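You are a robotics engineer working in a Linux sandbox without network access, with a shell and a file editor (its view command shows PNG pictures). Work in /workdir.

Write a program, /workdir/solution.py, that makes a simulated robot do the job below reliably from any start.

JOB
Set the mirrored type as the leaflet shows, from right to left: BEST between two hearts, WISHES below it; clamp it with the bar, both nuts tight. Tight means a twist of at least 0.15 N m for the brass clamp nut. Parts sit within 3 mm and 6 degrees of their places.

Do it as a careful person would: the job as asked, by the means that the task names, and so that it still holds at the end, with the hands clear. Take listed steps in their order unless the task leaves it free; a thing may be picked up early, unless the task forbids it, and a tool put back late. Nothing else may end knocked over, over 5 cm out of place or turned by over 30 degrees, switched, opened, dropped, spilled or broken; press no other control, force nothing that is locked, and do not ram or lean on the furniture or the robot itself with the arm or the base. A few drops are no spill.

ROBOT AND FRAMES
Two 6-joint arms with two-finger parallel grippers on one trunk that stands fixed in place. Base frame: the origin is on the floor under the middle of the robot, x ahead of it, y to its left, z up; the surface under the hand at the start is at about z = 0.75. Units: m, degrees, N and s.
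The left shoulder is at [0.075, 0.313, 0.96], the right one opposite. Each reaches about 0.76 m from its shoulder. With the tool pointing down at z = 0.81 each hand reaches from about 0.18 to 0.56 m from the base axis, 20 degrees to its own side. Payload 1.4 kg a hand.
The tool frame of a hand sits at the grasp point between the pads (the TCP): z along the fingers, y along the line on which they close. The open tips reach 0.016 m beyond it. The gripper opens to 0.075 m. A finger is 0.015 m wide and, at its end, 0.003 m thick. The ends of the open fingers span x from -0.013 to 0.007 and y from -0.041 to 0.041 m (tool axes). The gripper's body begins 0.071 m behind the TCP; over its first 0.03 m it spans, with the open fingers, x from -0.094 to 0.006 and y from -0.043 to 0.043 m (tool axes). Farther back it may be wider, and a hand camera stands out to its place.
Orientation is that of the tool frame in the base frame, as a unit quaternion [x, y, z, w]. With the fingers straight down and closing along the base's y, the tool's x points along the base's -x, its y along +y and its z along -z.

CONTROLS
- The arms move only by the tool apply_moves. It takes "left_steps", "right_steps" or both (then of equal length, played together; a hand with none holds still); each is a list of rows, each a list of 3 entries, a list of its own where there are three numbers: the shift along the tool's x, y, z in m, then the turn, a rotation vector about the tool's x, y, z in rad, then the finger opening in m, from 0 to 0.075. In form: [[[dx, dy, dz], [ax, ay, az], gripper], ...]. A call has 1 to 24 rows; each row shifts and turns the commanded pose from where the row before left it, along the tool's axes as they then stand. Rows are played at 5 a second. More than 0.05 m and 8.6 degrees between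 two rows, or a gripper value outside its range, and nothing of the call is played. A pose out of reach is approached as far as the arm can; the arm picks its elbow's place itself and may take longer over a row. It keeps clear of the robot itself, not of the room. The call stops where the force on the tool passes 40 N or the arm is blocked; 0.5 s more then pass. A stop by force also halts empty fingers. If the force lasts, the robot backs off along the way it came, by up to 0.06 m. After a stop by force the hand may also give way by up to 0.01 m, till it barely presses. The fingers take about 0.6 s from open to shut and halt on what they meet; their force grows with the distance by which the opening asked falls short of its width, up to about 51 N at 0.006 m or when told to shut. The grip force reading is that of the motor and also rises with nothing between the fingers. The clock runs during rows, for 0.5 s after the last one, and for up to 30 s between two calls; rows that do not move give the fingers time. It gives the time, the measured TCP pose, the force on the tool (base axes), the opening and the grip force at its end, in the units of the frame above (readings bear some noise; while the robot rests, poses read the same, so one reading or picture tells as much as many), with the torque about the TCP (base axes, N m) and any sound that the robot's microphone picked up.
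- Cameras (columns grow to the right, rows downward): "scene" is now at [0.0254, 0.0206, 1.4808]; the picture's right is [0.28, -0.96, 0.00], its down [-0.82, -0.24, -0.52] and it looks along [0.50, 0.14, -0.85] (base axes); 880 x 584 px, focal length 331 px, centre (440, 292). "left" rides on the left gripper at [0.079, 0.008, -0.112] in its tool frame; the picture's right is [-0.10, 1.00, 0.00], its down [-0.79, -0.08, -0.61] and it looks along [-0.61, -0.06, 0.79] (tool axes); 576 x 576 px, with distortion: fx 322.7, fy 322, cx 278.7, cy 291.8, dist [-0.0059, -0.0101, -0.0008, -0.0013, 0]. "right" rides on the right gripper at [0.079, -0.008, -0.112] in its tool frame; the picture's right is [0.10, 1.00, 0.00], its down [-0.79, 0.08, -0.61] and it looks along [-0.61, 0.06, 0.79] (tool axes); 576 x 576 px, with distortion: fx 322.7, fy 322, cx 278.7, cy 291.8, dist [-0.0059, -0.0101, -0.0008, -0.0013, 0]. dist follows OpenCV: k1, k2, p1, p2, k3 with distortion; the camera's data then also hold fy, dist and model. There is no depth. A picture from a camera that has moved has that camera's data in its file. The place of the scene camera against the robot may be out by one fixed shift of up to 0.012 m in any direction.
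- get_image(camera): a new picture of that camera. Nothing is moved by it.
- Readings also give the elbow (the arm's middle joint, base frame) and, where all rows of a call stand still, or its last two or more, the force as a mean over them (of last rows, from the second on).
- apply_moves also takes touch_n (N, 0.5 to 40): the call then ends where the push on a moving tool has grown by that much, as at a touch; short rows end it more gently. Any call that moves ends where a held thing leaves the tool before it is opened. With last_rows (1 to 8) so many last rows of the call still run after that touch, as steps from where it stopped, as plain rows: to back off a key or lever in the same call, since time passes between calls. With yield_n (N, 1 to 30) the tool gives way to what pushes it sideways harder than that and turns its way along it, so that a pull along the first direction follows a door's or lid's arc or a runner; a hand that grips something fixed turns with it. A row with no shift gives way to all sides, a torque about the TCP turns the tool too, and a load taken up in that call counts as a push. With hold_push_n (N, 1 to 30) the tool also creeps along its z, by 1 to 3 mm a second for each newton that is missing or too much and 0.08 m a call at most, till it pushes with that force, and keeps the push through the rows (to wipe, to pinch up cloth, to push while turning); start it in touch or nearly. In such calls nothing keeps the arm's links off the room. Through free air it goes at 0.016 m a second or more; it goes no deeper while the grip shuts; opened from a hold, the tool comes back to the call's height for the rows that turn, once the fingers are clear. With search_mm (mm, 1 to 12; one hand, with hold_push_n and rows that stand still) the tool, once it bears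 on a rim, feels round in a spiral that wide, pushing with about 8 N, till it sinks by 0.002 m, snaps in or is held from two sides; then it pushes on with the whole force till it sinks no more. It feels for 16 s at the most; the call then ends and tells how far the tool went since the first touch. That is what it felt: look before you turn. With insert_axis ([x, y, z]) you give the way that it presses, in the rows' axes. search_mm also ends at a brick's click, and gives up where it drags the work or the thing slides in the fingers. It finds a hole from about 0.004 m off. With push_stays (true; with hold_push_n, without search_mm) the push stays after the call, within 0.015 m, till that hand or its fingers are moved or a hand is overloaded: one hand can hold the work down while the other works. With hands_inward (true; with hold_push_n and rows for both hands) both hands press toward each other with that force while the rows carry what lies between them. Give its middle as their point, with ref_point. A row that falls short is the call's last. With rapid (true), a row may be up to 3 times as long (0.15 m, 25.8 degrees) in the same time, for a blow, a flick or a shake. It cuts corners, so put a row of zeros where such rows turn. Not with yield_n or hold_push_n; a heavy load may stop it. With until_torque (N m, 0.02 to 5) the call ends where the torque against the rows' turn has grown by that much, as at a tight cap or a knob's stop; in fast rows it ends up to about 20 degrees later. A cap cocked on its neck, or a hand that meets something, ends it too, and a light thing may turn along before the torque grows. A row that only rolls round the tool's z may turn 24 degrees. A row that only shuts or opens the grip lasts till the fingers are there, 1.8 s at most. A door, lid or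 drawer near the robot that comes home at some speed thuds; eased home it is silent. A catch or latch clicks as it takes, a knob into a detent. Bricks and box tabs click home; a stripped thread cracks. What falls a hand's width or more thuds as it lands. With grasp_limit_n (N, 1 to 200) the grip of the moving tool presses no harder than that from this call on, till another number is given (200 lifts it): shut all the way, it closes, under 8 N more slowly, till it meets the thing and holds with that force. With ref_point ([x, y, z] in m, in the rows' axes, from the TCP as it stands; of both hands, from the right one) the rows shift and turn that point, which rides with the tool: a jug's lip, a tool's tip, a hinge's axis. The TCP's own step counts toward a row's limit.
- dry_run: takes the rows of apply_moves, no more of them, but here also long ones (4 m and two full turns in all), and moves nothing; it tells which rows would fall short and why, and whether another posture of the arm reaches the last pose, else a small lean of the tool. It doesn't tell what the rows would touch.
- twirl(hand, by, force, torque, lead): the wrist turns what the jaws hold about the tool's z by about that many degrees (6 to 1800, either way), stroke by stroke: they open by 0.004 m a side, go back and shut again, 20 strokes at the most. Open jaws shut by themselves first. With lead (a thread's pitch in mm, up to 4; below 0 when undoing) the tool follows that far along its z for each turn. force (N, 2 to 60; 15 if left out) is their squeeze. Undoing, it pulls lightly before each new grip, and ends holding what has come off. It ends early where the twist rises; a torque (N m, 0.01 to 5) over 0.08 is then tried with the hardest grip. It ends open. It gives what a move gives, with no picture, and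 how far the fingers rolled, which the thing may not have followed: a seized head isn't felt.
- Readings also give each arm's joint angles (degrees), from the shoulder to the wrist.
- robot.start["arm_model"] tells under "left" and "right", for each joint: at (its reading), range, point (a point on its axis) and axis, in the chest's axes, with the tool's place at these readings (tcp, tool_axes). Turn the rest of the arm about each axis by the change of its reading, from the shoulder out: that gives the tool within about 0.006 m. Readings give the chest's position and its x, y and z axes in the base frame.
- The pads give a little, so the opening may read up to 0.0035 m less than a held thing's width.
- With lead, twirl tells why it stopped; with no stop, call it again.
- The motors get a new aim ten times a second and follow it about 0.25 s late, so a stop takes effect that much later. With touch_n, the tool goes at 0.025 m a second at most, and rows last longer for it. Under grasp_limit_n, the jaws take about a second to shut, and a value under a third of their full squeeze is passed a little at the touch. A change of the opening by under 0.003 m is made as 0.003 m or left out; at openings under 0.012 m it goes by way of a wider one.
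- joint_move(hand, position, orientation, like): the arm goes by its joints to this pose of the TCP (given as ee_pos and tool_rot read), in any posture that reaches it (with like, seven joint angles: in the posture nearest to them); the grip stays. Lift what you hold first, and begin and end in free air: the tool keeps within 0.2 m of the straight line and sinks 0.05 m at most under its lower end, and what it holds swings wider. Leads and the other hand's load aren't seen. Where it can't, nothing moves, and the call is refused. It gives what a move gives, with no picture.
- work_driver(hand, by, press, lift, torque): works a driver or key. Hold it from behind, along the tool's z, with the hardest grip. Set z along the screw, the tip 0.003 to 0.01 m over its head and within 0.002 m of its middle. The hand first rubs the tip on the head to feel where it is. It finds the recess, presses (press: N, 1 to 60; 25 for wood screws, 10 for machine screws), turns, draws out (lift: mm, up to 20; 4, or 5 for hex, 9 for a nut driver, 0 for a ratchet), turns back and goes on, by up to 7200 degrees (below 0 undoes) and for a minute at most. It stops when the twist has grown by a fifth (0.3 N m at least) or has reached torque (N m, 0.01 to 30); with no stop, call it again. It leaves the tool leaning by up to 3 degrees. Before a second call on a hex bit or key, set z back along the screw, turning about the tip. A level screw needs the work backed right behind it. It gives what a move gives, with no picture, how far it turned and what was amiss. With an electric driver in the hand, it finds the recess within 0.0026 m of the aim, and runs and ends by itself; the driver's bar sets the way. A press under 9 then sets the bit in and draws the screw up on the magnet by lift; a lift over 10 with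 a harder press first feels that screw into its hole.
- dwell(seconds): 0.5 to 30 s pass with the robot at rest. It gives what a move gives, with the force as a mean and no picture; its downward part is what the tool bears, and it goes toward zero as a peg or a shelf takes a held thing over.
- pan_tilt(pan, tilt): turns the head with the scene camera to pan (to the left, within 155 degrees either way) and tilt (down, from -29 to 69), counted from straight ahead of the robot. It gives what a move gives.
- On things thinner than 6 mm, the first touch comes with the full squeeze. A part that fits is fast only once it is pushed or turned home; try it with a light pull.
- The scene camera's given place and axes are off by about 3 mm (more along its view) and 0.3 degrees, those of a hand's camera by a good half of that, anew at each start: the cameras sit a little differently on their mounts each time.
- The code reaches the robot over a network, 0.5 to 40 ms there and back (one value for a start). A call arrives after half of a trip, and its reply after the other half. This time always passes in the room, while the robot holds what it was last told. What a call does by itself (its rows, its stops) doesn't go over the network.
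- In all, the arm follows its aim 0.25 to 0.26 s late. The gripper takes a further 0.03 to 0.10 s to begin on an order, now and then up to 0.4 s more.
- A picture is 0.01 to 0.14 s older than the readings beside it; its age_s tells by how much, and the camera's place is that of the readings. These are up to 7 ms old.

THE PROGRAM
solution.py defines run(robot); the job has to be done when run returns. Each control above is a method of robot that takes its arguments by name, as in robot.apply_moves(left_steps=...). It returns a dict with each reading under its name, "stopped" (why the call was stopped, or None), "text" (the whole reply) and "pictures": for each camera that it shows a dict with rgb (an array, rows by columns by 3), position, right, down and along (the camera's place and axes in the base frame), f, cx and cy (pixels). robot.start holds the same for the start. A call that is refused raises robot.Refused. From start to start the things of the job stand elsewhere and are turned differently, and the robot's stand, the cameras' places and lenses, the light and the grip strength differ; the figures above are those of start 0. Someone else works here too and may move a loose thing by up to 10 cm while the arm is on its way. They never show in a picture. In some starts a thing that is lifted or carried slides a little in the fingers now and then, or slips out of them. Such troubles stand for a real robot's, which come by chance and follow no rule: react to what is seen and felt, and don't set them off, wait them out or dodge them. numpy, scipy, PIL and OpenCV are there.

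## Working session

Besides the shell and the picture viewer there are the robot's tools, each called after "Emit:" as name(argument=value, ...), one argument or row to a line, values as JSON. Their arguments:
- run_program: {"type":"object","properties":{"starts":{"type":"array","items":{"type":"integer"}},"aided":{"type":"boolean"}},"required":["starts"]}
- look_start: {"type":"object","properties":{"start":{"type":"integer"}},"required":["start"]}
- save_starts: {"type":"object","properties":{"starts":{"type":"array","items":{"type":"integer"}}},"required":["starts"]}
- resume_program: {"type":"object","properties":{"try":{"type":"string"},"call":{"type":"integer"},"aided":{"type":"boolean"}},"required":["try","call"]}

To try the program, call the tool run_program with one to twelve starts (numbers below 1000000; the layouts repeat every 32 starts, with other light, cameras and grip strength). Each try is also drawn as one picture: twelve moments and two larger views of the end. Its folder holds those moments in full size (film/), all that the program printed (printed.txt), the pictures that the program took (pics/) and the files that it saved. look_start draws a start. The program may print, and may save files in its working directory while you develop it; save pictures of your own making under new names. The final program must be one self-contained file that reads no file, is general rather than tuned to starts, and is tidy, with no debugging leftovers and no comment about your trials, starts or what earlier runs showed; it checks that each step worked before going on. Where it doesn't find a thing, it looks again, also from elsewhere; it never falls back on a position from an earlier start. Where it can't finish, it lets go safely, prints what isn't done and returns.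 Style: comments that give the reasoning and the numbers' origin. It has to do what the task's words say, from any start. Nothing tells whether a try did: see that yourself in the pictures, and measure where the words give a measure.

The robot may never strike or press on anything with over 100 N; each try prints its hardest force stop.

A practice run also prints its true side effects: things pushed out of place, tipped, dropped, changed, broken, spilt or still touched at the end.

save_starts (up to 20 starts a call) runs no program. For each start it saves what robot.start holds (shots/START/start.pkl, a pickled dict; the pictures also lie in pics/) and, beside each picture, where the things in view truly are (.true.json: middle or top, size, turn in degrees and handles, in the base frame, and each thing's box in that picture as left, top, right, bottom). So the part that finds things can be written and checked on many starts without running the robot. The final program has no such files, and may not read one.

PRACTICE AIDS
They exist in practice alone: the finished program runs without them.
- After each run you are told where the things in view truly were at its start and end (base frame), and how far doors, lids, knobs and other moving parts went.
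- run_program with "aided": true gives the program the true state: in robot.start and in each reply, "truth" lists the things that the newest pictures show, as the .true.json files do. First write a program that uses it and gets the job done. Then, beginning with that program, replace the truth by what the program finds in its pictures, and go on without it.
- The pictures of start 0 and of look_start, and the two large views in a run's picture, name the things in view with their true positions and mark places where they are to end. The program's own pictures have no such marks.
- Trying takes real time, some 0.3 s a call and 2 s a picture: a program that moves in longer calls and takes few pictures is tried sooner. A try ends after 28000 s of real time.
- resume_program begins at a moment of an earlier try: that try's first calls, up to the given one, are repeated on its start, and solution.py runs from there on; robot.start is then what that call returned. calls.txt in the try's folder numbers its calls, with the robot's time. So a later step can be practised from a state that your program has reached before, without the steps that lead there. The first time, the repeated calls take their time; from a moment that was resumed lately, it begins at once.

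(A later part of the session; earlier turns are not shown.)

```bash
cd /workdir; cat src/a_geometry.py src/b_shapes.py src/c_vision.py
```

```text
import copy
import itertools

import cv2
import numpy as np
from scipy.spatial.transform import Rotation

MM = 0.001
EX, EY, EZ = np.eye(3)
HANDS = ("left", "right")


class Failure(Exception):
    """A step didn't work."""


# ---------------------------------------------------------------- poses (4 x 4 matrices)

def pose(rot=None, pos=None):
    out = np.eye(4)
    if rot is not None:
        out[:3, :3] = rot
    if pos is not None:
        out[:3, 3] = pos
    return out


def inv(T):
    return pose(T[:3, :3].T, -T[:3, :3].T @ T[:3, 3])


def rotation(vector):
    return cv2.Rodrigues(np.asarray(vector, float))[0]


def rotvec(R):
    return Rotation.from_matrix(R).as_rotvec()


def about(axis, degrees):
    return rotation(np.asarray(axis, float) * np.radians(degrees))


def apply(T, points):
    return np.asarray(points) @ T[:3, :3].T + T[:3, 3]


def shifted(T, by):
    return pose(T[:3, :3], T[:3, 3] + by)


def unit(v):
    return v / (np.linalg.norm(v, axis=-1, keepdims=True) + 1e-12)


def distance(a, b):
    """Between two poses' origins."""
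    return float(np.linalg.norm(a[:3, 3] - b[:3, 3]))


def angle(a, b):
    """Between two poses' orientations, in degrees."""
    return float(np.degrees(np.arccos(np.clip((np.trace(a[:3, :3].T @ b[:3, :3]) - 1) / 2, -1, 1))))


def heading(v):
    return float(np.degrees(np.arctan2(v[1], v[0])))


def wrap(degrees):
    return (degrees + 180.0) % 360.0 - 180.0


def tool_down(yaw, pitch=0.0, roll=0.0):
    """Fingers down and the camera on the robot's side, then turned by yaw about the vertical.
    pitch turns about the closing line (above 0 the camera comes down), roll tips that line."""
    return about(EZ, yaw) @ about(EX, roll) @ about(EY, -pitch) @ np.diag([-1.0, 1.0, -1.0])


# ---------------------------------------------------------------- the arm
# Link lengths and ranges are those of robot.start["arm_model"]. The joints are counted so that
# both arms share one formula: 1 and 6 about +z, 2 to 4 about +y, 5 about +x.

ARM_BASE = {"left": np.array([0.06, 0.3, 0.96]), "right": np.array([0.06, -0.3, 0.96])}
SHOULDER_OUT, UPPER_ARM, FOREARM, WRIST_LINK = 0.02, 0.264, np.array([0.245, 0.06]), 0.074
WRIST_IN_TOOL = np.array([-0.044, 0.0, -0.1663])
JOINT_LOW = np.radians([-145, -88, 2, -88, -88, -118])
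JOINT_HIGH = np.radians([145, 118, 156, 88, 88, 118])      # the elbow less, as the hand would meet the arm
JOINT_AXES = np.array([EZ, EY, EY, EY, EX, EZ])
JOINT_ZERO = np.radians([0, 0, 90, 90, 0, 0])
LINKS = np.array([[0, 0, 0], [SHOULDER_OUT, 0, 0], [0, 0, UPPER_ARM], [FOREARM[0], 0, FOREARM[1]],
                  [0, 0, -WRIST_LINK], [0, 0, 0]])
FLANGE = pose(np.diag([-1.0, 1.0, -1.0]), [WRIST_IN_TOOL[0], 0.0, WRIST_IN_TOOL[2]])


def joint_frames(hand, q):
    T = pose(pos=ARM_BASE[hand])
    frames = []
    for link, axis, turn in zip(LINKS, JOINT_AXES, q - JOINT_ZERO):
        T = T @ pose(rotation(axis * turn), link)
        frames.append(T)
    return frames


def forward(hand, q):
    return joint_frames(hand, q)[-1] @ FLANGE


def inverse(hand, T):
    """Joint angles (elbow up) for tool poses of shape (..., 4, 4), and the room that is left in
    degrees to the nearest joint's end or to the stretched arm; below 0 is out of reach."""
    R = T[..., :3, :3]
    wrist = T[..., :3, 3] + R @ WRIST_IN_TOOL - ARM_BASE[hand]
    q1 = np.arctan2(wrist[..., 1], wrist[..., 0])
    out = np.stack([np.cos(q1), np.sin(q1), 0 * q1], -1)
    side = np.stack([-np.sin(q1), np.cos(q1), 0 * q1], -1)
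    z = R[..., 2]
    q5 = np.arcsin(np.clip((z * side).sum(-1), -1, 1))
    slope = np.arctan2(-(z * out).sum(-1), -z[..., 2])
    axis5 = out * np.cos(slope)[..., None] - EZ * np.sin(slope)[..., None]
    q6 = np.arctan2(-(R[..., 1] * axis5).sum(-1), -(R[..., 0] * axis5).sum(-1))
    r = np.hypot(wrist[..., 0], wrist[..., 1]) + WRIST_LINK * np.sin(slope) - SHOULDER_OUT
    h = wrist[..., 2] + WRIST_LINK * np.cos(slope)
    fore, span = np.hypot(*FOREARM), np.hypot(r, h)
    cosine = (span ** 2 - UPPER_ARM ** 2 - fore ** 2) / (2 * UPPER_ARM * fore)
    bend = np.arccos(np.clip(cosine, -1, 1))
    q2 = np.arctan2(r, h) - np.arctan2(fore * np.sin(bend), UPPER_ARM + fore * np.cos(bend))
    q3 = bend + np.arctan2(FOREARM[1], FOREARM[0])
    q = np.stack([q1, q2, q3, slope + np.pi - q2 - q3, q5, q6], -1)
    room = np.degrees(np.minimum(q - JOINT_LOW, JOINT_HIGH - q).min(-1))
    # A nearly stretched arm is ill-conditioned: 1 mm of spare span counts as 1 degree of room.
    return q, np.minimum(room, (UPPER_ARM + fore - span) / MM)


def read_pose(reply, hand):
    return pose(Rotation.from_quat(reply[hand + "_tool_rot"]).as_matrix(), reply[hand + "_ee_pos"])


def between(a, b, share):
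    """The pose that lies this share of the way from a to b."""
    turn = rotvec(a[:3, :3].T @ b[:3, :3])
    return pose(a[:3, :3] @ rotation(turn * share), a[:3, 3] + share * (b[:3, 3] - a[:3, 3]))


def row(a, b, gap):
    """The row of apply_moves that leads from pose a to pose b."""
    step = inv(a) @ b
    return [step[:3, 3].tolist(), rotvec(step[:3, :3]).tolist(), float(gap)]
# ---------------------------------------------------------------- solid shapes
# A box is a pose and three half sizes.

def box(low, high, unit_length=MM):
    low, high = np.array(low) * unit_length, np.array(high) * unit_length
    return pose(pos=(low + high) / 2), np.abs(high - low) / 2


def placed(T, boxes):
    return [(T @ frame, half) for frame, half in boxes]


SIGNS = np.array(list(itertools.product((-1, 1), repeat=3)))


def corners(boxes):
    return np.concatenate([apply(frame, SIGNS * half) for frame, half in boxes])


def gaps(points, boxes, limit=0.03):
    """Each point's distance from the nearest box, below 0 inside one, and no more than limit."""
    flat = points.reshape(-1, 3)
    out = np.full(len(flat), limit)
    x, y, z = np.ascontiguousarray(flat.T)
    for frame, half in boxes:
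        middle, span = frame[:3, 3], np.abs(frame[:3, :3]) @ half + limit
        near = np.flatnonzero((np.abs(y - middle[1]) < span[1]) & (z < middle[2] + span[2]))
        near = near[np.abs(x[near] - middle[0]) < span[0]]
        if len(near):
            beyond = np.abs((flat[near] - middle) @ frame[:3, :3]) - half
            gap = np.linalg.norm(np.maximum(beyond, 0), axis=1) + np.minimum(beyond.max(1), 0)
            out[near] = np.minimum(out[near], gap)
    return out.reshape(points.shape[:-1])


def in_sight(points, eye, boxes):
    """Which points an eye, or eyes of shape (n, 1, 3), see past the boxes. Points on a box's
    surface count as outside it."""
    seen = True
    for frame, half in boxes:
        start, way = apply(inv(frame), points), (eye - points) @ frame[:3, :3] + 1e-9
        a, b = (0.1 * MM - half - start) / way, (half - 0.1 * MM - start) / way
        low, high = np.minimum(a, b), np.maximum(a, b)
        enter = np.maximum(np.maximum(low[..., 0], low[..., 1]), low[..., 2])
        leave = np.minimum(np.minimum(high[..., 0], high[..., 1]), high[..., 2])
        seen = seen & ((enter > leave) | (leave < 0) | (enter > 1))
    return seen


# A finger as the other hand's camera shows it, in mm and tool axes: at each z, how far it reaches
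# back along x and how thick it is. Its front edge is straight, at x = 7.
FINGER = np.array([[-62, -90, 25], [-50, -90, 24], [-36, -70, 18], [-22, -45, 12], [-12, -34, 7], [0, -21, 5], [17, -4, 2.5]])
FINGER_FRONT = 7


def finger_points(gap, side, levels):
    points = []
    for z in levels:
        back, thick = (np.interp(z, FINGER[:, 0], FINGER[:, k]) for k in (1, 2))
        for x in np.linspace(back, FINGER_FRONT, int((FINGER_FRONT - back) / (7 if z > -20 else 14)) + 2):
            points += [[x * MM, side * (gap / 2 + y * MM), z * MM] for y in (0, thick)]
    return np.array(points)


def gripper_points(gap):
    """Points on the outside of the hand, and for each the distance that it should keep."""
    fingers = np.concatenate([finger_points(gap, side, (17, 11, 4, -4, -12, -22, -36, -50)) for side in (-1, 1)])
    body = [(x, y, z) for x in np.linspace(-94, 7, 5) for y in (-45, -15, 15, 45) for z in (-55, -85)]
    wrist = [(-44 + 36 * np.cos(a), 36 * np.sin(a), z) for a in np.arange(8) * np.pi / 4 for z in (-130, -195)]
    camera = [(x, y, z) for x, z in ((92, -105), (74, -108), (104, -128), (45, -112)) for y in (-20, 0, 20)]
    points = np.concatenate([fingers, np.array(body + wrist + camera) * MM])
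    # The tips are steered by sight; farther up, an error of 2 degrees in the hand's lean adds to that.
    return points, np.minimum(1.5 * MM + 0.035 * np.linalg.norm(points - [0, 0, 0.017], axis=1), 6 * MM)
# ---------------------------------------------------------------- pictures and edge fitting

MIX = np.array([[0.4, 1, 1], [0.45, 0, -1], [0.15, -1, 0]], np.float32)   # RGB to light, warm, reddish


class View:
    """One picture with its camera's pose; pixel (0, 0) is the middle of the top left pixel."""

    def __init__(self, picture, camera=None):
        self.rgb = np.asarray(picture["rgb"])
        self.focal = np.array([picture["f"], picture.get("fy", picture["f"])], float)
        self.centre = np.array([picture["cx"], picture["cy"]], float) - 0.5
        self.dist = np.asarray(picture.get("dist", np.zeros(5)), float)
        u, _, vt = np.linalg.svd(np.stack([picture["right"], picture["down"], picture["along"]], 1))
        self.given = pose(u @ vt, picture["position"])
        self.camera = self.given if camera is None else camera
        self.free = np.ones(self.rgb.shape[:2], np.uint8)
        # Logarithms make steps of brightness and of colour independent of exposure and colour cast.
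        self.smooth = cv2.GaussianBlur(self.rgb.astype(np.float32), (0, 0), 0.6) + 12.0
        self.channels = np.log(self.smooth) @ MIX
        self.edges = self.nearness = None

    def pixels(self, local):
        """Of points in the camera's own frame."""
        xy = local[..., :2] / np.maximum(local[..., 2:], 0.01)
        x, y = xy[..., 0], xy[..., 1]
        k1, k2, p1, p2, _ = self.dist
        r2 = np.minimum(x * x + y * y, 2.5)
        radial = 1 + k1 * r2 + k2 * r2 * r2
        bent = np.stack([x * radial + 2 * p1 * x * y + p2 * (r2 + 2 * x * x),
                         y * radial + 2 * p2 * x * y + p1 * (r2 + 2 * y * y)], -1)
        return bent * self.focal + self.centre

    def project(self, points):
        return self.pixels(apply(inv(self.camera), points))

    def on_plane(self, px, z):
        """Where the lines of sight through these pixels meet the level plane at height z."""
        px = np.asarray(px, float)
        local = np.concatenate([(px - self.centre) / self.focal, np.ones(px.shape[:-1] + (1,))], -1)
        for _ in range(2):
            local[..., :2] += (px - self.pixels(local)) / self.focal
        rays = local @ self.camera[:3, :3].T
        return self.camera[:3, 3] + rays * ((z - self.camera[2, 3]) / np.minimum(rays[..., 2:], -0.02))

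    def sample(self, image, px):
        flat = np.asarray(px, np.float32).reshape(-1, px.shape[-2] if px.ndim > 2 else 1, 2)
        values = cv2.remap(image, flat, None, cv2.INTER_LINEAR, borderMode=cv2.BORDER_REPLICATE)
        return values.reshape(px.shape[:-1] + image.shape[2:])

    def hide(self, points, margin=3):
        """Takes what a convex thing with these corners covers, and a margin in pixels, out of use."""
        local = apply(inv(self.camera), points)
        if local[:, 2].min() > 0.02:
            hull = cv2.convexHull(np.rint(self.pixels(local)).astype(np.int32))
            cv2.fillConvexPoly(self.free, hull, 0)
            if margin:
                cv2.polylines(self.free, [hull], True, 0, 2 * margin)

    def without(self, boxes, margin=3):
        """A copy in which these boxes are out of use."""
        view = copy.copy(self)
        view.free = self.free.copy()
        for one in boxes:
            view.hide(corners([one]), margin)
        return view

    def sees(self, px, border=4):
        """Which pixels lie in the picture and are in use."""
        h, w = self.free.shape
        x, y = np.rint(px[..., 0]).astype(int), np.rint(px[..., 1]).astype(int)
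        inside = (x >= border) & (x < w - border) & (y >= border) & (y < h - border)
        return inside & (self.free[np.clip(y, 0, h - 1), np.clip(x, 0, w - 1)] > 0)


# An edge point is a row: place (3), tangent (3), kind. Seen from outside a face whose outline runs
# anticlockwise, the kind tells what lies inside the outline.
ANY, DARKER, LIGHTER, GREYER, REDDER = range(5)


def edge_points(outline, kind, step, closed=True, trim=0.0):
    outline = np.asarray(outline, float)
    out = []
    for a, b in zip(outline, np.roll(outline, -1, 0) if closed else outline[1:]):
        length = np.linalg.norm(b - a)
        count = max(1, int(round((length - 2 * trim) / step)))
        along = (trim + (np.arange(count) + 0.5) / count * (length - 2 * trim)) / length
        out.append(np.column_stack([a + along[:, None] * (b - a),
                                    np.tile(np.append((b - a) / length, kind), (count, 1))]))
    return np.concatenate(out)


def rectangle(half_x, half_y, z, x=0.0, y=0.0):
    return np.array([[x + half_x, y + half_y, z], [x - half_x, y + half_y, z],
                     [x - half_x, y - half_y, z], [x + half_x, y - half_y, z]])


def edge_pixels(view, local_pose, edges):
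    """Camera-frame points, their pixels, and the picture's normals that point into the outline."""
    local = apply(local_pose, edges[:, :3])
    px = view.pixels(local)
    tangent = unit(view.pixels(local + 0.2 * MM * edges[:, 3:6] @ local_pose[:3, :3].T) - px)
    return local, px, np.stack([tangent[:, 1], -tangent[:, 0]], 1)


def edge_strength(steps, kind):
    """How well steps of (light, warm, reddish), taken inward, fit each kind of edge."""
    light, warm, reddish = steps[..., 0], steps[..., 1], steps[..., 2]
    return np.select([kind == DARKER, kind == LIGHTER, kind == GREYER, kind == REDDER],
                     [-light, light, -0.5 * warm - 0.5 * light, reddish],
                     np.sqrt(light ** 2 + 0.7 * warm ** 2))


def find_edges(view, px, normal, kind, radius):
    """The offset along each normal of the best edge within radius pixels, and its strength."""
    offsets = np.arange(-radius - 1.0, radius + 1.01, 0.5)
    side = np.stack([-normal[:, 1], normal[:, 0]], 1)
    line = px[:, None] + offsets[:, None] * normal[:, None]
    profile = sum(view.sample(view.smooth, line + k * side[:, None]) for k in (-1, 0, 1))
    # A ratio to the mean, as the logarithm would draw a blurred edge toward its dark side.
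    profile = (profile / profile.mean(1, keepdims=True)) @ MIX
    strength = edge_strength(profile[:, 2:] - profile[:, :-2], kind[:, None])
    offsets = offsets[1:-1]
    inner = strength[:, 1:-1]
    peaks = (inner >= strength[:, :-2]) & (inner >= strength[:, 2:]) & (inner > 0)
    # Beyond about 0.04 a pixel an edge is certain; of two certain ones the nearer is meant.
    merit = peaks * inner / (np.abs(inner) + 0.04) * np.exp(-0.5 * (offsets[1:-1] / radius) ** 2)
    best, rows = merit.argmax(1) + 1, np.arange(len(px))
    before, top, after = (strength[rows, best + k] for k in (-1, 0, 1))
    fraction = np.clip(0.5 * (before - after) / np.minimum(before - 2 * top + after, -1e-6), -0.5, 0.5)
    return offsets[best] + 0.5 * fraction, np.where(merit.max(1) > 0, top, 0.0)


def fit_pose(views, edges_for, start, sigma, radii, prior=None, weak=0.012):
    """Fits a model's pose to the edges in the views, with a shrinking search radius.

    edges_for gives the model's visible edge points for a camera at a place in the model's frame.
    sigma is how far the pose may leave the prior: metres along, radians about the model's axes.
    Returns the pose, the share of the visible points that lie on an edge, and their number."""
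    T, prior = start.copy(), start if prior is None else prior
    stiffness = 1.0 / np.asarray(sigma, float) ** 2
    share, count = 0.0, 0
    for radius in radii:
        found = []
        for view in views:
            local_pose = inv(view.camera) @ T
            edges = edges_for(inv(local_pose)[:3, 3])
            local, px, normal = edge_pixels(view, local_pose, edges)
            keep = view.sees(px) & (local[:, 2] > 0.03)
            if keep.any():
                offset, strength = find_edges(view, px[keep], normal[keep], edges[keep, 6], radius)
                found.append((view, edges[keep, :3], px[keep] + offset[:, None] * normal[keep], normal[keep],
                              np.clip(strength / weak - 1.0, 0.0, 1.0)))
        count = sum(len(f[1]) for f in found)
        if count < 8:
            return T, 0.0, count
        for scale in (0.6 * radius, 0.4 * radius, 0.3 * radius):
            off = inv(prior) @ T
            normal_matrix = np.diag(stiffness)
            gradient = -stiffness * np.concatenate([off[:3, 3], cv2.Rodrigues(off[:3, :3])[0].ravel()])
            good = 0.0
            for view, points, target, normal, trust in found:
                local_pose = inv(view.camera) @ T
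                local = apply(local_pose, points)
                miss = ((target - view.pixels(local)) * normal).sum(1)
                pull = normal * view.focal / local[:, 2:]
                pull = np.column_stack([pull, -(pull * local[:, :2]).sum(1) / local[:, 2]]) @ local_pose[:3, :3]
                jacobian = np.column_stack([pull, np.cross(points, pull)])
                weight = trust / (1 + (miss / max(scale, 0.6)) ** 2) ** 2 / max(scale, 1.0) ** 2
                normal_matrix = normal_matrix + (jacobian.T * weight) @ jacobian
                gradient = gradient + (jacobian.T * weight) @ miss
                good += (trust * (np.abs(miss) < 1.0)).sum()
            step = np.linalg.solve(normal_matrix, gradient)
            T = T @ pose(rotation(step[3:]), step[:3])
            share = good / count
    return T, share, count


def loose(mm, degrees):
    """The sigma of fit_pose; each argument is one number or three."""
    return np.concatenate([np.broadcast_to(mm, 3) * MM, np.radians(np.broadcast_to(degrees, 3))])


def edge_maps(view, kinds, spread):
    """For each kind, 16 maps of how well each pixel's neighbourhood fits an edge of that direction."""
    gx, gy = (cv2.Sobel(view.channels, cv2.CV_32F, *d, scale=0.125) for d in ((1, 0), (0, 1)))
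    kernel = np.ones((2 * spread + 1,) * 2, np.uint8)
    maps = {}
    for kind in kinds:
        size = np.hypot(edge_strength(gx, np.array(kind)), edge_strength(gy, np.array(kind)))
        maps[kind] = []
        for k in range(8 if kind == ANY else 16):
            turn = k * np.pi / 8
            across = edge_strength(gx * np.float32(np.cos(turn)) + gy * np.float32(np.sin(turn)), np.array(kind))
            fit = (np.maximum(across, 0) / (size + 1e-4)) ** 4 * size ** 2 / (size ** 2 + 0.02 ** 2)
            fit = cv2.blur(cv2.dilate(fit * view.free, kernel), kernel.shape)
            maps[kind].append(np.pad(fit, PAD))
        if kind == ANY:
            maps[kind] *= 2
    return maps


PAD = 120


def shift_scores(view, maps, T, edges, reach, stride):
    """The model's fit for each shift of its picture by up to reach pixels, and those shifts."""
    local, px, normal = edge_pixels(view, inv(view.camera) @ T, edges)
    reach = reach // stride * stride
    shifts = np.arange(-reach, reach + 1, stride)
    total = np.zeros((len(shifts),) * 2, np.float32)
    bins = np.rint(np.arctan2(normal[:, 1], normal[:, 0]) / (np.pi / 8)).astype(int) % 16
    h, w = view.free.shape
    for (x, y), k, kind in zip(np.rint(px).astype(int).tolist(), bins.tolist(), edges[:, 6].astype(int).tolist()):
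        if reach - PAD <= x < w + PAD - reach and reach - PAD <= y < h + PAD - reach:
            total += maps[kind][k][y + PAD - reach:y + PAD + reach + 1:stride, x + PAD - reach:x + PAD + reach + 1:stride]
    return total / len(edges), shifts


def moved_in_picture(view, T, shift):
    """The pose, turned about the camera so that its picture shifts by so many pixels."""
    local = apply(inv(view.camera), T[:3, 3])
    wanted = local / local[2] + np.append(shift / view.focal, 0.0)
    swing = pose(rotation(np.cross(unit(local), unit(wanted))))
    return view.camera @ swing @ inv(view.camera) @ T
```

```bash
cd /workdir; cat src/d_chase.py src/e_parts.py src/f_world.py
```

```text
# ---------------------------------------------------------------- the chase
# Sizes were measured in close pictures. The chase's frame lies in the middle of its top face,
# x along the red arrow (the letters' up), y to the left.

DESK_Z, BOARD_Z, CHASE_Z, STUD_TOP_Z = 0.750, 0.759, 0.771, 0.792
CHASE_HALF = np.array([45, 125]) * MM
POCKET_HALF = np.array([15.3, 10.35]) * MM
POCKETS = [np.array([x, (k - 2.5) * 24, 0]) * MM for x in (22, -22) for k in range(6)]
TEXT = ["heart", "B", "E", "S", "T", "heart", "W", "I", "S", "H", "E", "S"]   # as POCKETS: from the right
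STUD_Y = 110 * MM
ARROW = np.array([[19.25, 94.45, 0], [27, 94.45, 0], [27, 88.5, 0], [38, 98, 0],
                  [27, 107.5, 0], [27, 101.55, 0], [19.25, 101.55, 0]]) * MM


def chase_edges(step=4 * MM, filled=()):
    """A function that gives the chase's edge points for a camera at a given place."""
    fixed = [edge_points(ARROW, REDDER, step / 2, trim=1 * MM)]
    fixed += [edge_points(rectangle(*POCKET_HALF, 0, *place[:2]), DARKER, step, trim=2 * MM)
              for k, place in enumerate(POCKETS) if k not in filled]
    rim = rectangle(*CHASE_HALF, 0)
    sides = [(a, np.cross(unit(b - a), EZ), edge_points([a, b], GREYER, step, False, 8 * MM))
             for a, b in zip(rim, np.roll(rim, -1, 0))]

    def visible(eye):
        # A side that faces the camera is as grey as the top, so its upper edge doesn't show.
        return np.concatenate(fixed + [points for a, out, points in sides if (eye - a) @ out < 0])
    return visible


def search_chase(view, guesses, reach):
    """The three poses, each a guess shifted by up to reach pixels, that fit the picture best."""
    maps, coarse = edge_maps(view, (DARKER, GREYER, REDDER), 1), chase_edges(10 * MM)
    found = []
    for guess in guesses:
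        scores, shifts = shift_scores(view, maps, guess, coarse(apply(inv(guess), view.camera[:3, 3])), reach, 2)
        down, right = np.unravel_index(scores.argmax(), scores.shape)
        found.append((scores.max(), moved_in_picture(view, guess, shifts[[right, down]])))
    return [T for _, T in sorted(found, key=lambda f: -f[0])[:3]]
# ---------------------------------------------------------------- the loose parts
# Sizes (mm) were fitted to close pictures. A block's frame lies in its middle: z toward the letter,
# x the letter's up. Its foot sticks out along x, and the bar clamps it there.

FOOT_TOP, BODY_TOP, LETTER_TOP, FOOT_HALF, BODY_HALF, WIDTH_HALF = -7, 14.1, 15, 14.9, 11, 10

# The mirrored letters as traced from above, "right,up" in mm; further outlines are holes.
LETTERS = {
    "heart": ["0,5.1 -2,6.9 -4.6,7.7 -7.3,6.4 -8.8,3.4 -7.9,.4 0,-7.7 7.9,.4 8.8,3.4 7.3,6.4 4.6,7.7 2,6.9"],
    "B": ["8.2,9.4 -2,9.4 -5.4,8.3 -6.9,6.2 -7.1,4 -6.3,2.1 -4.4,.6 -7,-.9 -8.2,-3.3 -8.1,-5.5 -7,-7.4 -5,-8.7 "
          "-2.2,-9.4 8.2,-9.4", "4.4,1.8 -.8,1.8 -2.7,2.5 -3.3,4.2 -2.8,5.9 -1,6.6 4.4,6.6",
          "4.4,-6.6 -1.6,-6.6 -3.6,-5.8 -4.4,-3.8 -3.7,-1.8 -1.8,-1 4.4,-1"],
    "E": ["7.7,9.4 -7.1,9.4 -7.1,6.6 3.8,6.6 3.8,1.6 -6.3,1.6 -6.3,-1.3 3.8,-1.3 3.8,-6.6 -7.7,-6.6 -7.7,-9.4 7.7,-9.4"],
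    "S": ["-1.5,9.4 -4.2,8.8 -6.4,7.1 -7.3,4.9 -3.8,4.4 -2.1,6.4 .9,6.8 2.8,6.2 3.6,4.4 2.5,2.7 -3.9,1 -6.3,-.4 "
          "-7.8,-3 -7.4,-6.2 -5.7,-8.1 -3.2,-9.2 1.9,-9.4 5,-8.5 7,-6.8 8,-4.6 4.4,-4 2.6,-6.3 -.6,-6.7 -3.3,-5.8 "
          "-4.1,-3.9 -2.6,-2 3.2,-.5 5.6,.7 7.2,3.3 6.8,6.6 5.1,8.3 2.3,9.3"],
    "T": ["8.1,9.4 -8.1,9.4 -8.1,6.6 -1.9,6.6 -1.9,-9.4 1.9,-9.4 1.9,6.6 8.1,6.6"],
    "W": ["-8.8,9.4 -5.4,-9.4 -2.4,-9.4 0,4.5 2.4,-9.4 5.4,-9.4 8.8,9.4 6.2,9.4 3.8,-4.5 1.3,9.4 -1.3,9.4 -3.8,-4.5 "
          "-6.2,9.4"],
    "I": ["1.9,9.4 -1.9,9.4 -1.9,-9.4 1.9,-9.4"],
    "H": ["-4.2,9.4 -8,9.4 -8,-9.4 -4.2,-9.4 -4.2,-1.25 4.2,-1.25 4.2,-9.4 8,-9.4 8,9.4 4.2,9.4 4.2,1.9 -4.2,1.9"],
    "A": ["2.2,9.4 -2.2,9.4 -8.8,-9.4 -5.2,-9.4 -3.6,-4.6 3.6,-4.6 5.2,-9.4 8.8,-9.4", "0,6 2.5,-1.7 -2.5,-1.7"],
    "F": ["6.9,9.4 -7,9.4 -7,6.5 3.1,6.5 3.1,.4 -6.7,.4 -6.7,-2.5 3.1,-2.5 3.1,-9.4 6.9,-9.4"],
    "N": ["8,9.4 3.6,9.4 -4.6,-4.4 -4.6,9.4 -8,9.4 -8,-9.4 -3.5,-9.4 4.6,4.6 4.6,-9.4 8,-9.4"],
}
OUTLINES = {name: [np.array([[float(up), -float(right), LETTER_TOP] for right, up in (p.split(",") for p in text.split())]) * MM
                   for text in texts] for name, texts in LETTERS.items()}
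LETTER_EDGES = {name: np.concatenate([edge_points(outline, DARKER, 2 * MM) for outline in outlines])
                for name, outlines in OUTLINES.items()}
HALF_TURN = pose(about(EZ, 180))


def ring(radius, z, count, kind=ANY):
    turn = np.arange(count) * 2 * np.pi / count
    c, s, flat = np.cos(turn), np.sin(turn), 0 * turn
    return np.column_stack([c * radius * MM, s * radius * MM, flat + z * MM, np.sign(z) * -s, np.sign(z) * c, flat, flat + kind])


def block_outline(step):
    profile = [(FOOT_HALF, -15), (FOOT_HALF, FOOT_TOP), (BODY_HALF, FOOT_TOP), (BODY_HALF, BODY_TOP)]
    profile += [(-x, z) for x, z in reversed(profile)]
    ends = np.array([[(x, y, z) for x, z in profile] for y in (-WIDTH_HALF, WIDTH_HALF)]) * MM
    return np.concatenate([edge_points(end, ANY, step, trim=0.8 * MM) for end in ends]
                          + [edge_points(pair, ANY, step, False, 1 * MM) for pair in zip(*ends)])


class Part:
    """A loose thing. Its kind gives
    shape, hull:  its boxes and its outermost points;
    fine, coarse: its edges;
    stances:      how it can lie, each with the turn after which it looks the same;
    jaws:         the closing line, the middle and distance of the faces that the fingers take, and
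                  the lean about that line from which it safely falls into its first stance;
    depths:       how far the fingertips may pass that middle, the best first."""

    glyph, evidence, merit, home = None, 0.0, 1.0, False

    def __init__(self, T):
        self.pose = T

    @property
    def boxes(self):
        return placed(self.pose, self.shape)

    @property
    def name(self):
        return (self.glyph + " " if self.glyph else "") + type(self).__name__.lower()

    @classmethod
    def visible(cls, edges, eye):
        return in_sight(edges[:, :3], eye, cls.shape)

    def edges(self, eye):
        return self.fine[self.visible(self.fine, eye)]


class Block(Part):
    shape = [box((-FOOT_HALF, -WIDTH_HALF, -15), (FOOT_HALF, WIDTH_HALF, FOOT_TOP)),
             box((-BODY_HALF, -WIDTH_HALF, -15), (BODY_HALF, WIDTH_HALF, BODY_TOP))]
    hull = corners(shape)
    fine, coarse = block_outline(2 * MM), block_outline(4.5 * MM)
    # Upright, on its T-shaped side, on its front (leaning on foot and top edge), on its letter.
    stances = [(np.eye(3), 180), (about(EX, 90), 360), (about(EY, 100.4), 360), (about(EX, 180), 180)]
    # It tips over at 35 degrees about x and at 46 about y.
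    jaws, depths = [(EX, 3.6 * EZ, 22, 20), (EY, 0 * EZ, 20, 30), (EZ, 0 * EZ, 30, 0)], (7, 3, 0)

    def edges(self, eye):
        own = super().edges(eye)
        if self.glyph is None or unit(eye - EZ * LETTER_TOP * MM)[2] < 0.3:
            return own
        # The letter is raised and dark all over: on the camera's side its outline is that of its base.
        letter = LETTER_EDGES[self.glyph].copy()
        letter[(np.cross(letter[:, 3:6], EZ) * (eye - letter[:, :3])).sum(1) > 0, 2] = BODY_TOP * MM
        # The face's own rim is so close to the letter that the two would be mistaken.
        return np.concatenate([own[own[:, 2] < (BODY_TOP - 0.1) * MM], letter])


class Nut(Part):
    """A knurled disc, 24 by 10 mm, with its axis along z. Four boxes stand in for the disc."""
    shape = [(pose(about(EZ, turn)), np.array([11.1, 4.6, 5]) * MM) for turn in (0, 45, 90, 135)]
    hull = np.concatenate([ring(12, z, 24)[:, :3] for z in (-5, 5)])
    fine = np.concatenate([ring(11.7, z, 36) for z in (-4.6, 4.6)] + [ring(2.9, z, 12, DARKER) for z in (-5, 5)])
    coarse = fine[::2]
    stances = [(np.eye(3), 0), (about(EX, 90), 180)]
    jaws, depths = [(about(EZ, turn) @ EX, 0 * EZ, 24, 40) for turn in range(0, 180, 15)], (3, 1, -1)

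    @classmethod
    def visible(cls, edges, eye):
        way = unit(eye - edges[:, :3])
        from_side = (way[..., :2] * unit(edges[:, :2])).sum(-1) > 0
        return (way[..., 2] * np.sign(edges[:, 2]) > 0.15) | (from_side & (edges[:, 6] == ANY))
# ---------------------------------------------------------------- what stands on the desk

class World:
    """The parts, and the fixed things as they were measured from the chase's top, in mm."""

    def __init__(self, chase):
        self.chase, self.parts = chase, []
        self.seen = chase      # as a hand's camera last showed it; the loose board may creep a little
        self.unseen = []       # where parts may lie that aren't known yet
        desk, board, studs = ((z - CHASE_Z) / MM for z in (DESK_Z, BOARD_Z, STUD_TOP_Z))
        self.ground = placed(chase, [box((-600, -900, -200), (600, 900, desk)), box((-65, -330, -200), (125, 330, board))])
        self.studs = placed(chase, [box((-3, y - 3, 0), (3, y + 3, studs)) for y in (-STUD_Y / MM, STUD_Y / MM)])
        self.frame = placed(chase, [box((-53, -133, -50), (53, 133, 0))])      # the chase in its brackets
        # Behind the board: the leaflet, which leans back by 28 degrees, a box, an organiser and pens.
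        leaflet = placed(pose(about(EY, 28), [0.135, 0, desk * MM]), [box((0, 172, -50), (100, 600, 305))])
        self.behind = placed(chase, leaflet + [box((225, -70, -50), (500, 172, 70)), box((178, -240, -50), (500, -140, 85)),
                                               box((205, -700, -50), (500, -70, 150))])
        self.rests = placed(chase, [box((78, y - 5, -50), (114, y + 5, 4)) for y in (-60, 60)])
        # What shows edges in a picture without being a loose part: solid things, and the outlines of
        # the board and of the desk's front, and the board's label.
        self.scenery = (self.studs + self.rests + placed(chase, [box((-54, -134, board), (54, 134, 0)), box((86, -120, -4), (106, 120, 4)),
                        box((-61, 248, board), (-46, 325, board))]))
        outlines = [rectangle(0.095, 0.33, z * MM, 0.03) for z in (board, desk)] + [rectangle(0.3, 0.9, desk * MM, 0.045)]
        self.lines = [apply(chase, np.linspace(a, b, 30)) for outline in outlines for a, b in zip(outline, np.roll(outline, 1, 0))]

    def floor(self, point):
        """The height of what lies under a point."""
        x, y, _ = apply(inv(self.chase), point)
        if abs(x) < CHASE_HALF[0] and abs(y) < CHASE_HALF[1]:
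            return CHASE_Z
        return BOARD_Z if abs(x - 0.03) < 0.095 and abs(y) < 0.33 else DESK_Z

    def boxes(self, but=()):
        return (self.ground + self.studs + self.frame + self.behind + self.unseen
                + [one for part in self.parts if part not in but for one in part.boxes])

    def clearance(self, tools, gap, but=(), carried=None, limit=0.03):
        """For each of the tool poses (n, 4, 4), the least distance that the hand has to spare.
        carried are further points in tool axes."""
        points, keep = gripper_points(gap)
        if carried is not None:
            points, keep = np.concatenate([points, carried]), np.append(keep, np.full(len(carried), 2 * MM))
        spread = points @ tools[:, :3, :3].transpose(0, 2, 1) + tools[:, None, :3, 3]
        return (gaps(spread, self.boxes(but), limit) - keep).min(1)
```

```bash
cd /workdir; cat src/g_hand.py src/h_setup.py src/i_survey.py
```

```text
# ---------------------------------------------------------------- one arm with its hand and camera

OPEN = 0.075
ROW_SHIFT, ROW_TURN = 0.045, 8.0      # a little under what a row may hold
CALL_ROWS = 24
TRAVEL_MARGIN = 0.012                 # a moving arm lags and cuts corners by about a centimetre
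FIRST_JOINT_LAG = np.radians(0.12)    # how far it stops short, from its readings
JOINT_SPRINGS = np.array([80, 80, 80, 10, 10, 10.0])      # N m a radian: force readings over the joints' lag
# dry_run refuses poses in which the hand's outermost points come nearer to the chest than this.
CHEST_FRONT, CHEST_HALF = 0.14, 0.40
BULK = np.array([(104, 0, -128), (92, 0, -105), (-94, 45, -55), (-94, -45, -55), (-44, 45, -130), (-44, -45, -130),
                 (-80, 0, -195), (-8, 0, -195)]) * MM


def nudge(x):
    return pose(rotation(x[3:6]), x[:3])


def hide_hand(view, gap, levels=((17, 0, -12), (-12, -22, -36, -62))):
    view.free[385:] = 0      # the gripper's body
    for side, part in itertools.product((-1, 1), levels):
        view.hide(apply(view.tool, finger_points(gap, side, part)), 4)


class Hand:
    """Takes and gives true poses. The readings differ from these by the joints' offsets and a
    shift of the arm's base, which are fitted to pictures of the chase."""

    # Expected sizes: offsets of the six joints, the base's shift and turn, the camera's on its mount.
    ERROR_SIGMA = np.concatenate([np.radians([0.8, 0.8, 0.8, 4, 4, 4]), loose(15, 0.7), loose(1.2, 0.2)])

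    def __init__(self, robot, name):
        self.robot, self.name = robot, name
        self.side = 1.0 if name == "left" else -1.0
        self.reply = robot.start
        self.command = read_pose(robot.start, name)
        self.blank = View(robot.start["pictures"][name])      # for its lens and what the hand hides
        self.blank.tool = self.command
        hide_hand(self.blank, OPEN)
        self.mount = inv(self.command) @ self.blank.given
        self.errors = np.zeros(18)
        self.samples = []
        self.gap = OPEN
        self.margin = 0.05
        self.bias = np.zeros(6)       # shift and turn of the command that bring the tool to its aim
        self.part = self.grip = None  # what the hand holds, and the tool's pose in that part's frame
        self.width = 0.0              # of that part between the fingers
        self.parking, self.parked = pose(tool_down(-20 * self.side), [0.27, 0.44 * self.side, 0.93]), False

    # ---- true poses and readings

    def base(self, errors):
        origin = pose(pos=ARM_BASE[self.name])
        return origin @ nudge(errors[6:12]) @ inv(origin)

    def true_pose(self, q, errors=None):
        errors = self.errors if errors is None else errors
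        return self.base(errors) @ forward(self.name, q + errors[:6])

    def joints(self, T):
        """The readings that put the tool at true poses (..., 4, 4), and the room to the arm's limits."""
        q, room = inverse(self.name, inv(self.base(self.errors)) @ T)
        q = q - self.errors[:6]
        return q, np.minimum(room, np.degrees(np.minimum(q - JOINT_LOW, JOINT_HIGH - q).min(-1)))

    def room(self, T):
        """Also to the robot's own body, for which 3 mm count as a degree."""
        points = BULK @ np.swapaxes(T[..., :3, :3], -1, -2) + T[..., None, :3, 3]
        ahead = np.maximum(points[..., 0] - CHEST_FRONT, np.abs(points[..., 1]) - CHEST_HALF).min(-1)
        return np.minimum(self.joints(T)[1], ahead / (3 * MM))

    @property
    def q(self):
        return inverse(self.name, read_pose(self.reply, self.name))[0]

    @property
    def pose(self):
        return self.true_pose(self.q)

    @property
    def aim(self):
        """The true pose that is commanded."""
        return self.true_pose(inverse(self.name, self.command)[0])

    @property
    def camera_in_tool(self):
        return self.mount @ nudge(self.errors[12:])

    @property
    def opening(self):
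        return self.reply[self.name + "_finger_gap"]

    @property
    def holding(self):
        return self.part is not None and abs(self.opening - self.width) < 5 * MM

    def look(self):
        view = View(self.robot.get_image(camera=self.name)["pictures"][self.name])
        view.q = inverse(self.name, view.given @ inv(self.mount))[0]
        view.tool = self.true_pose(view.q)
        view.camera = view.tool @ self.camera_in_tool
        hide_hand(view, self.opening)
        return view

    def learn(self, view, seen, chase):
        """Refits the errors, given that the chase showed at the pose seen in this view."""
        self.samples.append((view.q, inv(view.camera) @ seen))

        def misses(errors):
            mount, out = self.mount @ nudge(errors[12:]), []
            for q, local in self.samples:
                off = inv(chase) @ self.true_pose(q, errors) @ mount @ local
                # The joints' play leaves about 1 mm and 0.25 degrees that no fixed error explains.
                out.append(np.concatenate([off[:3, 3] / MM, cv2.Rodrigues(off[:3, :3])[0].ravel() / np.radians(0.25)]))
            return np.array(out)

        for _ in range(3):
            miss = misses(self.errors)
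            jacobian = np.stack([(misses(self.errors + 1e-5 * d) - miss).ravel() / 1e-5 for d in np.eye(18)], 1)
            weight = np.repeat(1 / (1 + (miss ** 2).mean(1) / 4), 6) if len(miss) > 3 else np.ones(miss.size)
            self.errors = self.errors - np.linalg.solve(
                (jacobian.T * weight) @ jacobian + np.diag(self.ERROR_SIGMA ** -2),
                (jacobian.T * weight) @ miss.ravel() + self.errors / self.ERROR_SIGMA ** 2)

    # ---- moving

    def line(self, start, end, shift=ROW_SHIFT, turn=ROW_TURN):
        """The joints' readings along a straight way, one set a row."""
        count = int(max(1, np.ceil(distance(start, end) / shift), np.ceil(angle(start, end) / turn)))
        return list(self.joints(np.array([between(start, end, (k + 1) / count) for k in range(count)]))[0])

    def swing(self, a, b):
        """Rows in which each joint turns evenly from readings a to b, which never leaves the reach."""
        poses = [forward(self.name, a + (b - a) * k / 8) for k in range(9)]
        steps = list(zip(poses, poses[1:]))
        count = max(8 * max(max(distance(*s) / ROW_SHIFT, angle(*s) / ROW_TURN) for s in steps),
                    np.degrees(np.abs(b - a)[:4]).max() / ROW_TURN)
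        count = int(np.ceil(count - 1e-3))
        return [a + (b - a) * (k + 1) / count for k in range(count)]

    def play(self, path, gap=None, **options):
        """Plays joint readings as rows; a stop is a failure."""
        self.gap, self.parked = self.gap if gap is None else gap, False
        poses, last = [], self.command
        for q in path:
            T = forward(self.name, q)
            count = int(max(1, np.ceil(distance(last, T) / 0.049), np.ceil(angle(last, T) / 8.5)))
            poses += [between(last, T, (k + 1) / count) for k in range(count)]
            last = T
        poses = poses or [self.command]
        for first in range(0, len(poses), CALL_ROWS):
            part = poses[first:first + CALL_ROWS]
            rows = [row(a, b, self.gap) for a, b in zip([self.command] + part, part)]
            self.reply = self.robot.apply_moves(**{self.name + "_steps": rows}, **options)
            self.command = part[-1]
            if self.reply["stopped"] or "out of reach" in self.reply["text"]:
                why = self.reply["stopped"] or "a pose was out of its reach"
                self.resync()
                raise Failure(f"the {self.name} hand was stopped: {why}")

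    def resync(self):
        """After a row that fell short the robot's command isn't known; this sets it to where the tool is."""
        self.command = read_pose(self.reply, self.name)
        try:
            self.reply = self.robot.joint_move(hand=self.name, position=list(self.reply[self.name + "_ee_pos"]),
                                               orientation=list(self.reply[self.name + "_tool_rot"]),
                                               like=list(self.reply[self.name + "_joint angles"]))
        except self.robot.Refused:
            pass

    def go(self, T, gap=None, shift=ROW_SHIFT, **options):
        self.play(self.line(self.aim, T, shift), gap, **options)

    def biased(self, T):
        return pose(rotation(self.bias[3:]) @ T[:3, :3], T[:3, 3] + self.bias[:3])

    def steer(self, T, gap=None, shift=0.01):
        """Goes to T in free air and learns the bias of the command. Weight and friction leave the
        tool up to a centimetre off, by much the same in steps of one direction."""
        path = self.line(self.aim, self.biased(T), shift)
        # The first joint hardly moves on the way down, so it is led by its friction's angle.
        path[-1][0] += FIRST_JOINT_LAG * np.tanh((self.joints(T)[0][0] - self.q[0]) / np.radians(0.1))
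        self.play(path, gap)
        now = self.pose
        self.bias = self.bias + 0.7 * np.concatenate([T[:3, 3] - now[:3, 3], rotvec(T[:3, :3] @ now[:3, :3].T)])

    def bearing(self, T, point, force):
        """The command with which the tool stays at T while it presses with this force at this point."""
        q = self.joints(self.biased(T))[0]
        frames = joint_frames(self.name, q + self.errors[:6])
        torques = [(frame[:3, :3] @ axis) @ np.cross(point - frame[:3, 3], force) for frame, axis in zip(frames, JOINT_AXES)]
        return q + torques / JOINT_SPRINGS

    def raised(self, T, by, ahead):
        """Higher up and farther ahead, but drawn in toward the shoulder as far as the reach asks for."""
        inward = unit((ARM_BASE[self.name] - T[:3, 3]) * [1, 1, 0])
        ahead = np.clip(ahead - T[0, 3], 0, 0.1)
        options = np.array([shifted(T, by * (EZ + pull * inward) + ahead * EX) for pull in (0.0, 0.2, 0.5, 1.0)])
        return options[np.argmax(np.minimum(self.room(options), 8))]

    def route(self, T, world, gap):
        """The lowest way to T that keeps the margin, or else the one that comes nearest to it."""
        start, best = self.aim, (-np.inf, None)
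        carried = None if self.part is None else apply(inv(self.grip), self.part.hull)
        low = min(start[2, 3], T[2, 3])
        for rise, ahead in itertools.product((0.0, 0.025, 0.05, 0.08, 0.12), (0.0, 0.36)):
            ends = [self.raised(end, max(0.0, rise - 0.7 * (end[2, 3] - low)), ahead) for end in (start, T)]
            stops = self.joints(np.array([start] + ends + [T]))[0]
            fine = np.concatenate([np.linspace(a, b, 2 + int(np.degrees(np.abs(b - a) * [3, 3, 3, 2, 2, 1]).max() / 5))
                                   for a, b in zip(stops, stops[1:])])
            tools = np.array([self.true_pose(q) for q in fine])
            spare = world.clearance(tools, gap, carried=carried, limit=self.margin + 0.01)
            # Near its ends the way can't have more room than the ends themselves.
            steps = [np.linalg.norm(tools[:, :3, 3] - end[:3, 3], axis=1) for end in (start, T)]
            wanted = np.minimum(self.margin, np.minimum(spare[0] + 0.2 * steps[0], spare[-1] + 0.2 * steps[1]) - 2 * MM)
            room = self.room(np.concatenate([tools, ends]))
            merit = min(0.0, (spare - wanted).min(), (room.min() - min(4, room[0] - 0.5, self.room(T) - 0.5)) * MM)
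            if merit > best[0]:
                best = merit, [q for a, b in zip(stops, stops[1:]) for q in self.swing(a, b)]
            if best[0] == 0:
                break
        if best[0] < -0.6 * self.margin:
            raise Failure(f"there is no free way for the {self.name} hand")
        return best[1]

    def travel(self, T, world, gap=None):
        wide = self.opening if self.part is not None else max(self.gap, self.gap if gap is None else gap)
        self.bias = np.zeros(6)
        self.play(self.route(T, world, wide), gap)

    def park(self, world):
        if not self.parked:
            self.travel(self.parking, world)
            self.parked = True

    def viewpoint(self, target, R, away, lead=25.0):
        """The tool pose at which the camera sees the target from that far, lead degrees off the
        fingers' line; about 25 puts it in the free part of the picture, above the fingertips."""
        sight = R @ np.array([-np.sin(np.radians(lead)), 0.0, np.cos(np.radians(lead))])
        return pose(R, target - away * sight - R @ self.mount[:3, 3])
# ---------------------------------------------------------------- finding the chase, calibrating

def levelled(T, z):
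    return pose(about(EZ, heading(T[:3, 0])), [T[0, 3], T[1, 3], z])


def find_chase(robot):
    """With the head's camera. Its error of about a centimetre only shifts the frame of all that
    follows, as the arms are then calibrated against the chase."""
    for pan, tilt in ((0, 58), (15, 50), (-15, 50)):
        robot.pan_tilt(pan=pan, tilt=tilt)
        view = View(robot.get_image(camera="scene")["pictures"]["scene"])
        guesses = [pose(about(EZ, yaw), [x, y, CHASE_Z]) for x in np.arange(0.35, 0.66, 0.05)
                   for y in np.arange(-0.2, 0.21, 0.1) for yaw in range(-16, 17, 4)]
        fits = []
        for T in search_chase(view, guesses, 30):
            T[:3, 3] = view.on_plane(view.project(T[:3, 3]), CHASE_Z)
            fits.append(fit_pose([view], chase_edges(), levelled(T, CHASE_Z), loose((20, 20, 5), (0.3, 0.3, 5)), (3, 2, 2)))
        T, share, _ = max(fits, key=lambda f: f[1])
        if share > 0.55:
            return levelled(T, CHASE_Z)
    raise Failure("the chase was not found")


def calibrate(hand, world, looks=8):
    """Looks at the chase from postures that differ as much as they can in every joint."""
    chase = world.chase
    options = np.array([hand.viewpoint(apply(chase, [0, along * hand.side, 0]), tool_down(*turns), away, lead)
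                        for turns in itertools.product(range(-150, 151, 30), (-10, 5, 20, 35), (-25, 0, 25))
                        for away, lead, along in ((0.18, 25, 0.03), (0.23, 22, 0.0), (0.23, 32, 0.04), (0.28, 30, 0.0))])
    options = options[hand.room(options) > 8]
    spare = world.clearance(options, OPEN, limit=0.08)
    q = hand.joints(options)[0]
    q = q / q.std(0)
    novelty = 100.0 - np.linalg.norm(q - q.mean(0), axis=1)
    for _ in range(looks + 5):
        # Until the first pictures are in, the fingers may be 3 cm from where they are thought to be.
        hand.margin = 0.05 if len(hand.samples) < 2 else 0.025
        best = np.argmax(np.where(spare > hand.margin, novelty, -1))
        novelty = np.minimum(novelty, np.linalg.norm(q - q[best], axis=1))
        hand.travel(options[best], world)
        view = hand.look()
        # Before the first fit the camera may point 6 degrees off, which is 35 pixels.
        guesses = [chase @ pose(about(EZ, turn), [0, 0, dz]) for turn in (-6, -3, 0, 3, 6) for dz in (-0.015, 0, 0.015)]
        fits = [fit_pose([view], chase_edges(), T, loose(30, 10), (8, 6, 4, 3, 2, 2))
                for T in search_chase(view, guesses, 70)]
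        seen, share, count = max(fits, key=lambda f: f[1])
        if share > 0.7 and count > 150:
            hand.learn(view, seen, chase)
        if len(hand.samples) == looks:
            break
    if len(hand.samples) < 5:
        raise Failure(f"the {hand.name} camera didn't see the chase often enough")
    hand.margin = TRAVEL_MARGIN
# ---------------------------------------------------------------- looking over the desk

def desk_grid(chase, xs, ys, step=0.03):
    """Points at a block's half height over this stretch of the chase's frame."""
    return apply(chase, [[x, y, 0.0] for x in np.arange(xs[0], xs[1] + 1e-6, step) for y in np.arange(ys[0], ys[1] + 1e-6, step)])


def look_over(hand, world, spots, times=3, most=12):
    """Takes pictures till each spot has shown so many times, each time from another side."""
    targets = spots[np.unique(np.floor(spots[:, :2] / 0.06), axis=0, return_index=True)[1]]
    turns = [tool_down(*t) for t in itertools.product(range(-150, 151, 30), (-15, 0, 15, 30), (-20, 0, 20))]
    options = np.array([hand.viewpoint(np.zeros(3), R, away, 17) for R in turns for away in (0.22, 0.27)])
    options = np.concatenate([options + pose(np.zeros((3, 3)), target) * [[1], [1], [1], [0]] for target in targets])
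    options = options[hand.room(options) > 8]
    options = options[np.random.default_rng(len(world.parts)).permutation(len(options))[:1200]]
    options = options[world.clearance(options, hand.gap, limit=0.04) > 0.025]
    if not len(options):
        return []
    cameras = options @ hand.camera_in_tool
    sights = spots - cameras[:, None, :3, 3]
    ranges = np.linalg.norm(sights, axis=2)
    free = cv2.erode(hand.blank.free, np.ones((41, 41), np.uint8), borderValue=0)
    px = np.clip(np.rint(hand.blank.pixels(sights @ cameras[:, :3, :3])).astype(int), 0, len(free) - 1)
    sights /= ranges[..., None]
    # Beyond 0.35 m a letter's stroke is under 4 pixels wide; in a flat view things hide each other.
    worth = free[px[..., 1], px[..., 0]] * (ranges < 0.35) * (sights[..., 2] < -0.6) * np.minimum(1, 0.28 / ranges)
    need, chosen = np.full(len(spots), float(times)), []
    while len(chosen) < most:
        gain = worth @ np.where(need > 0.3, need, 0) ** 1.5
        best = gain.argmax()
        if gain[best] < 0.5 + 0.04 * len(spots):
            break
        chosen.append(options[best])
        need -= worth[best]
        worth = worth * np.where(worth[best] > 0, np.minimum(1, np.linalg.norm(sights - sights[best], axis=2) / 0.35), 1)
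    views = []
    while chosen:
        nearest = np.abs(hand.joints(np.array(chosen))[0] - hand.q).max(1).argmin()
        hand.travel(chosen.pop(nearest), world)
        views.append(hand.look())
    return views
```

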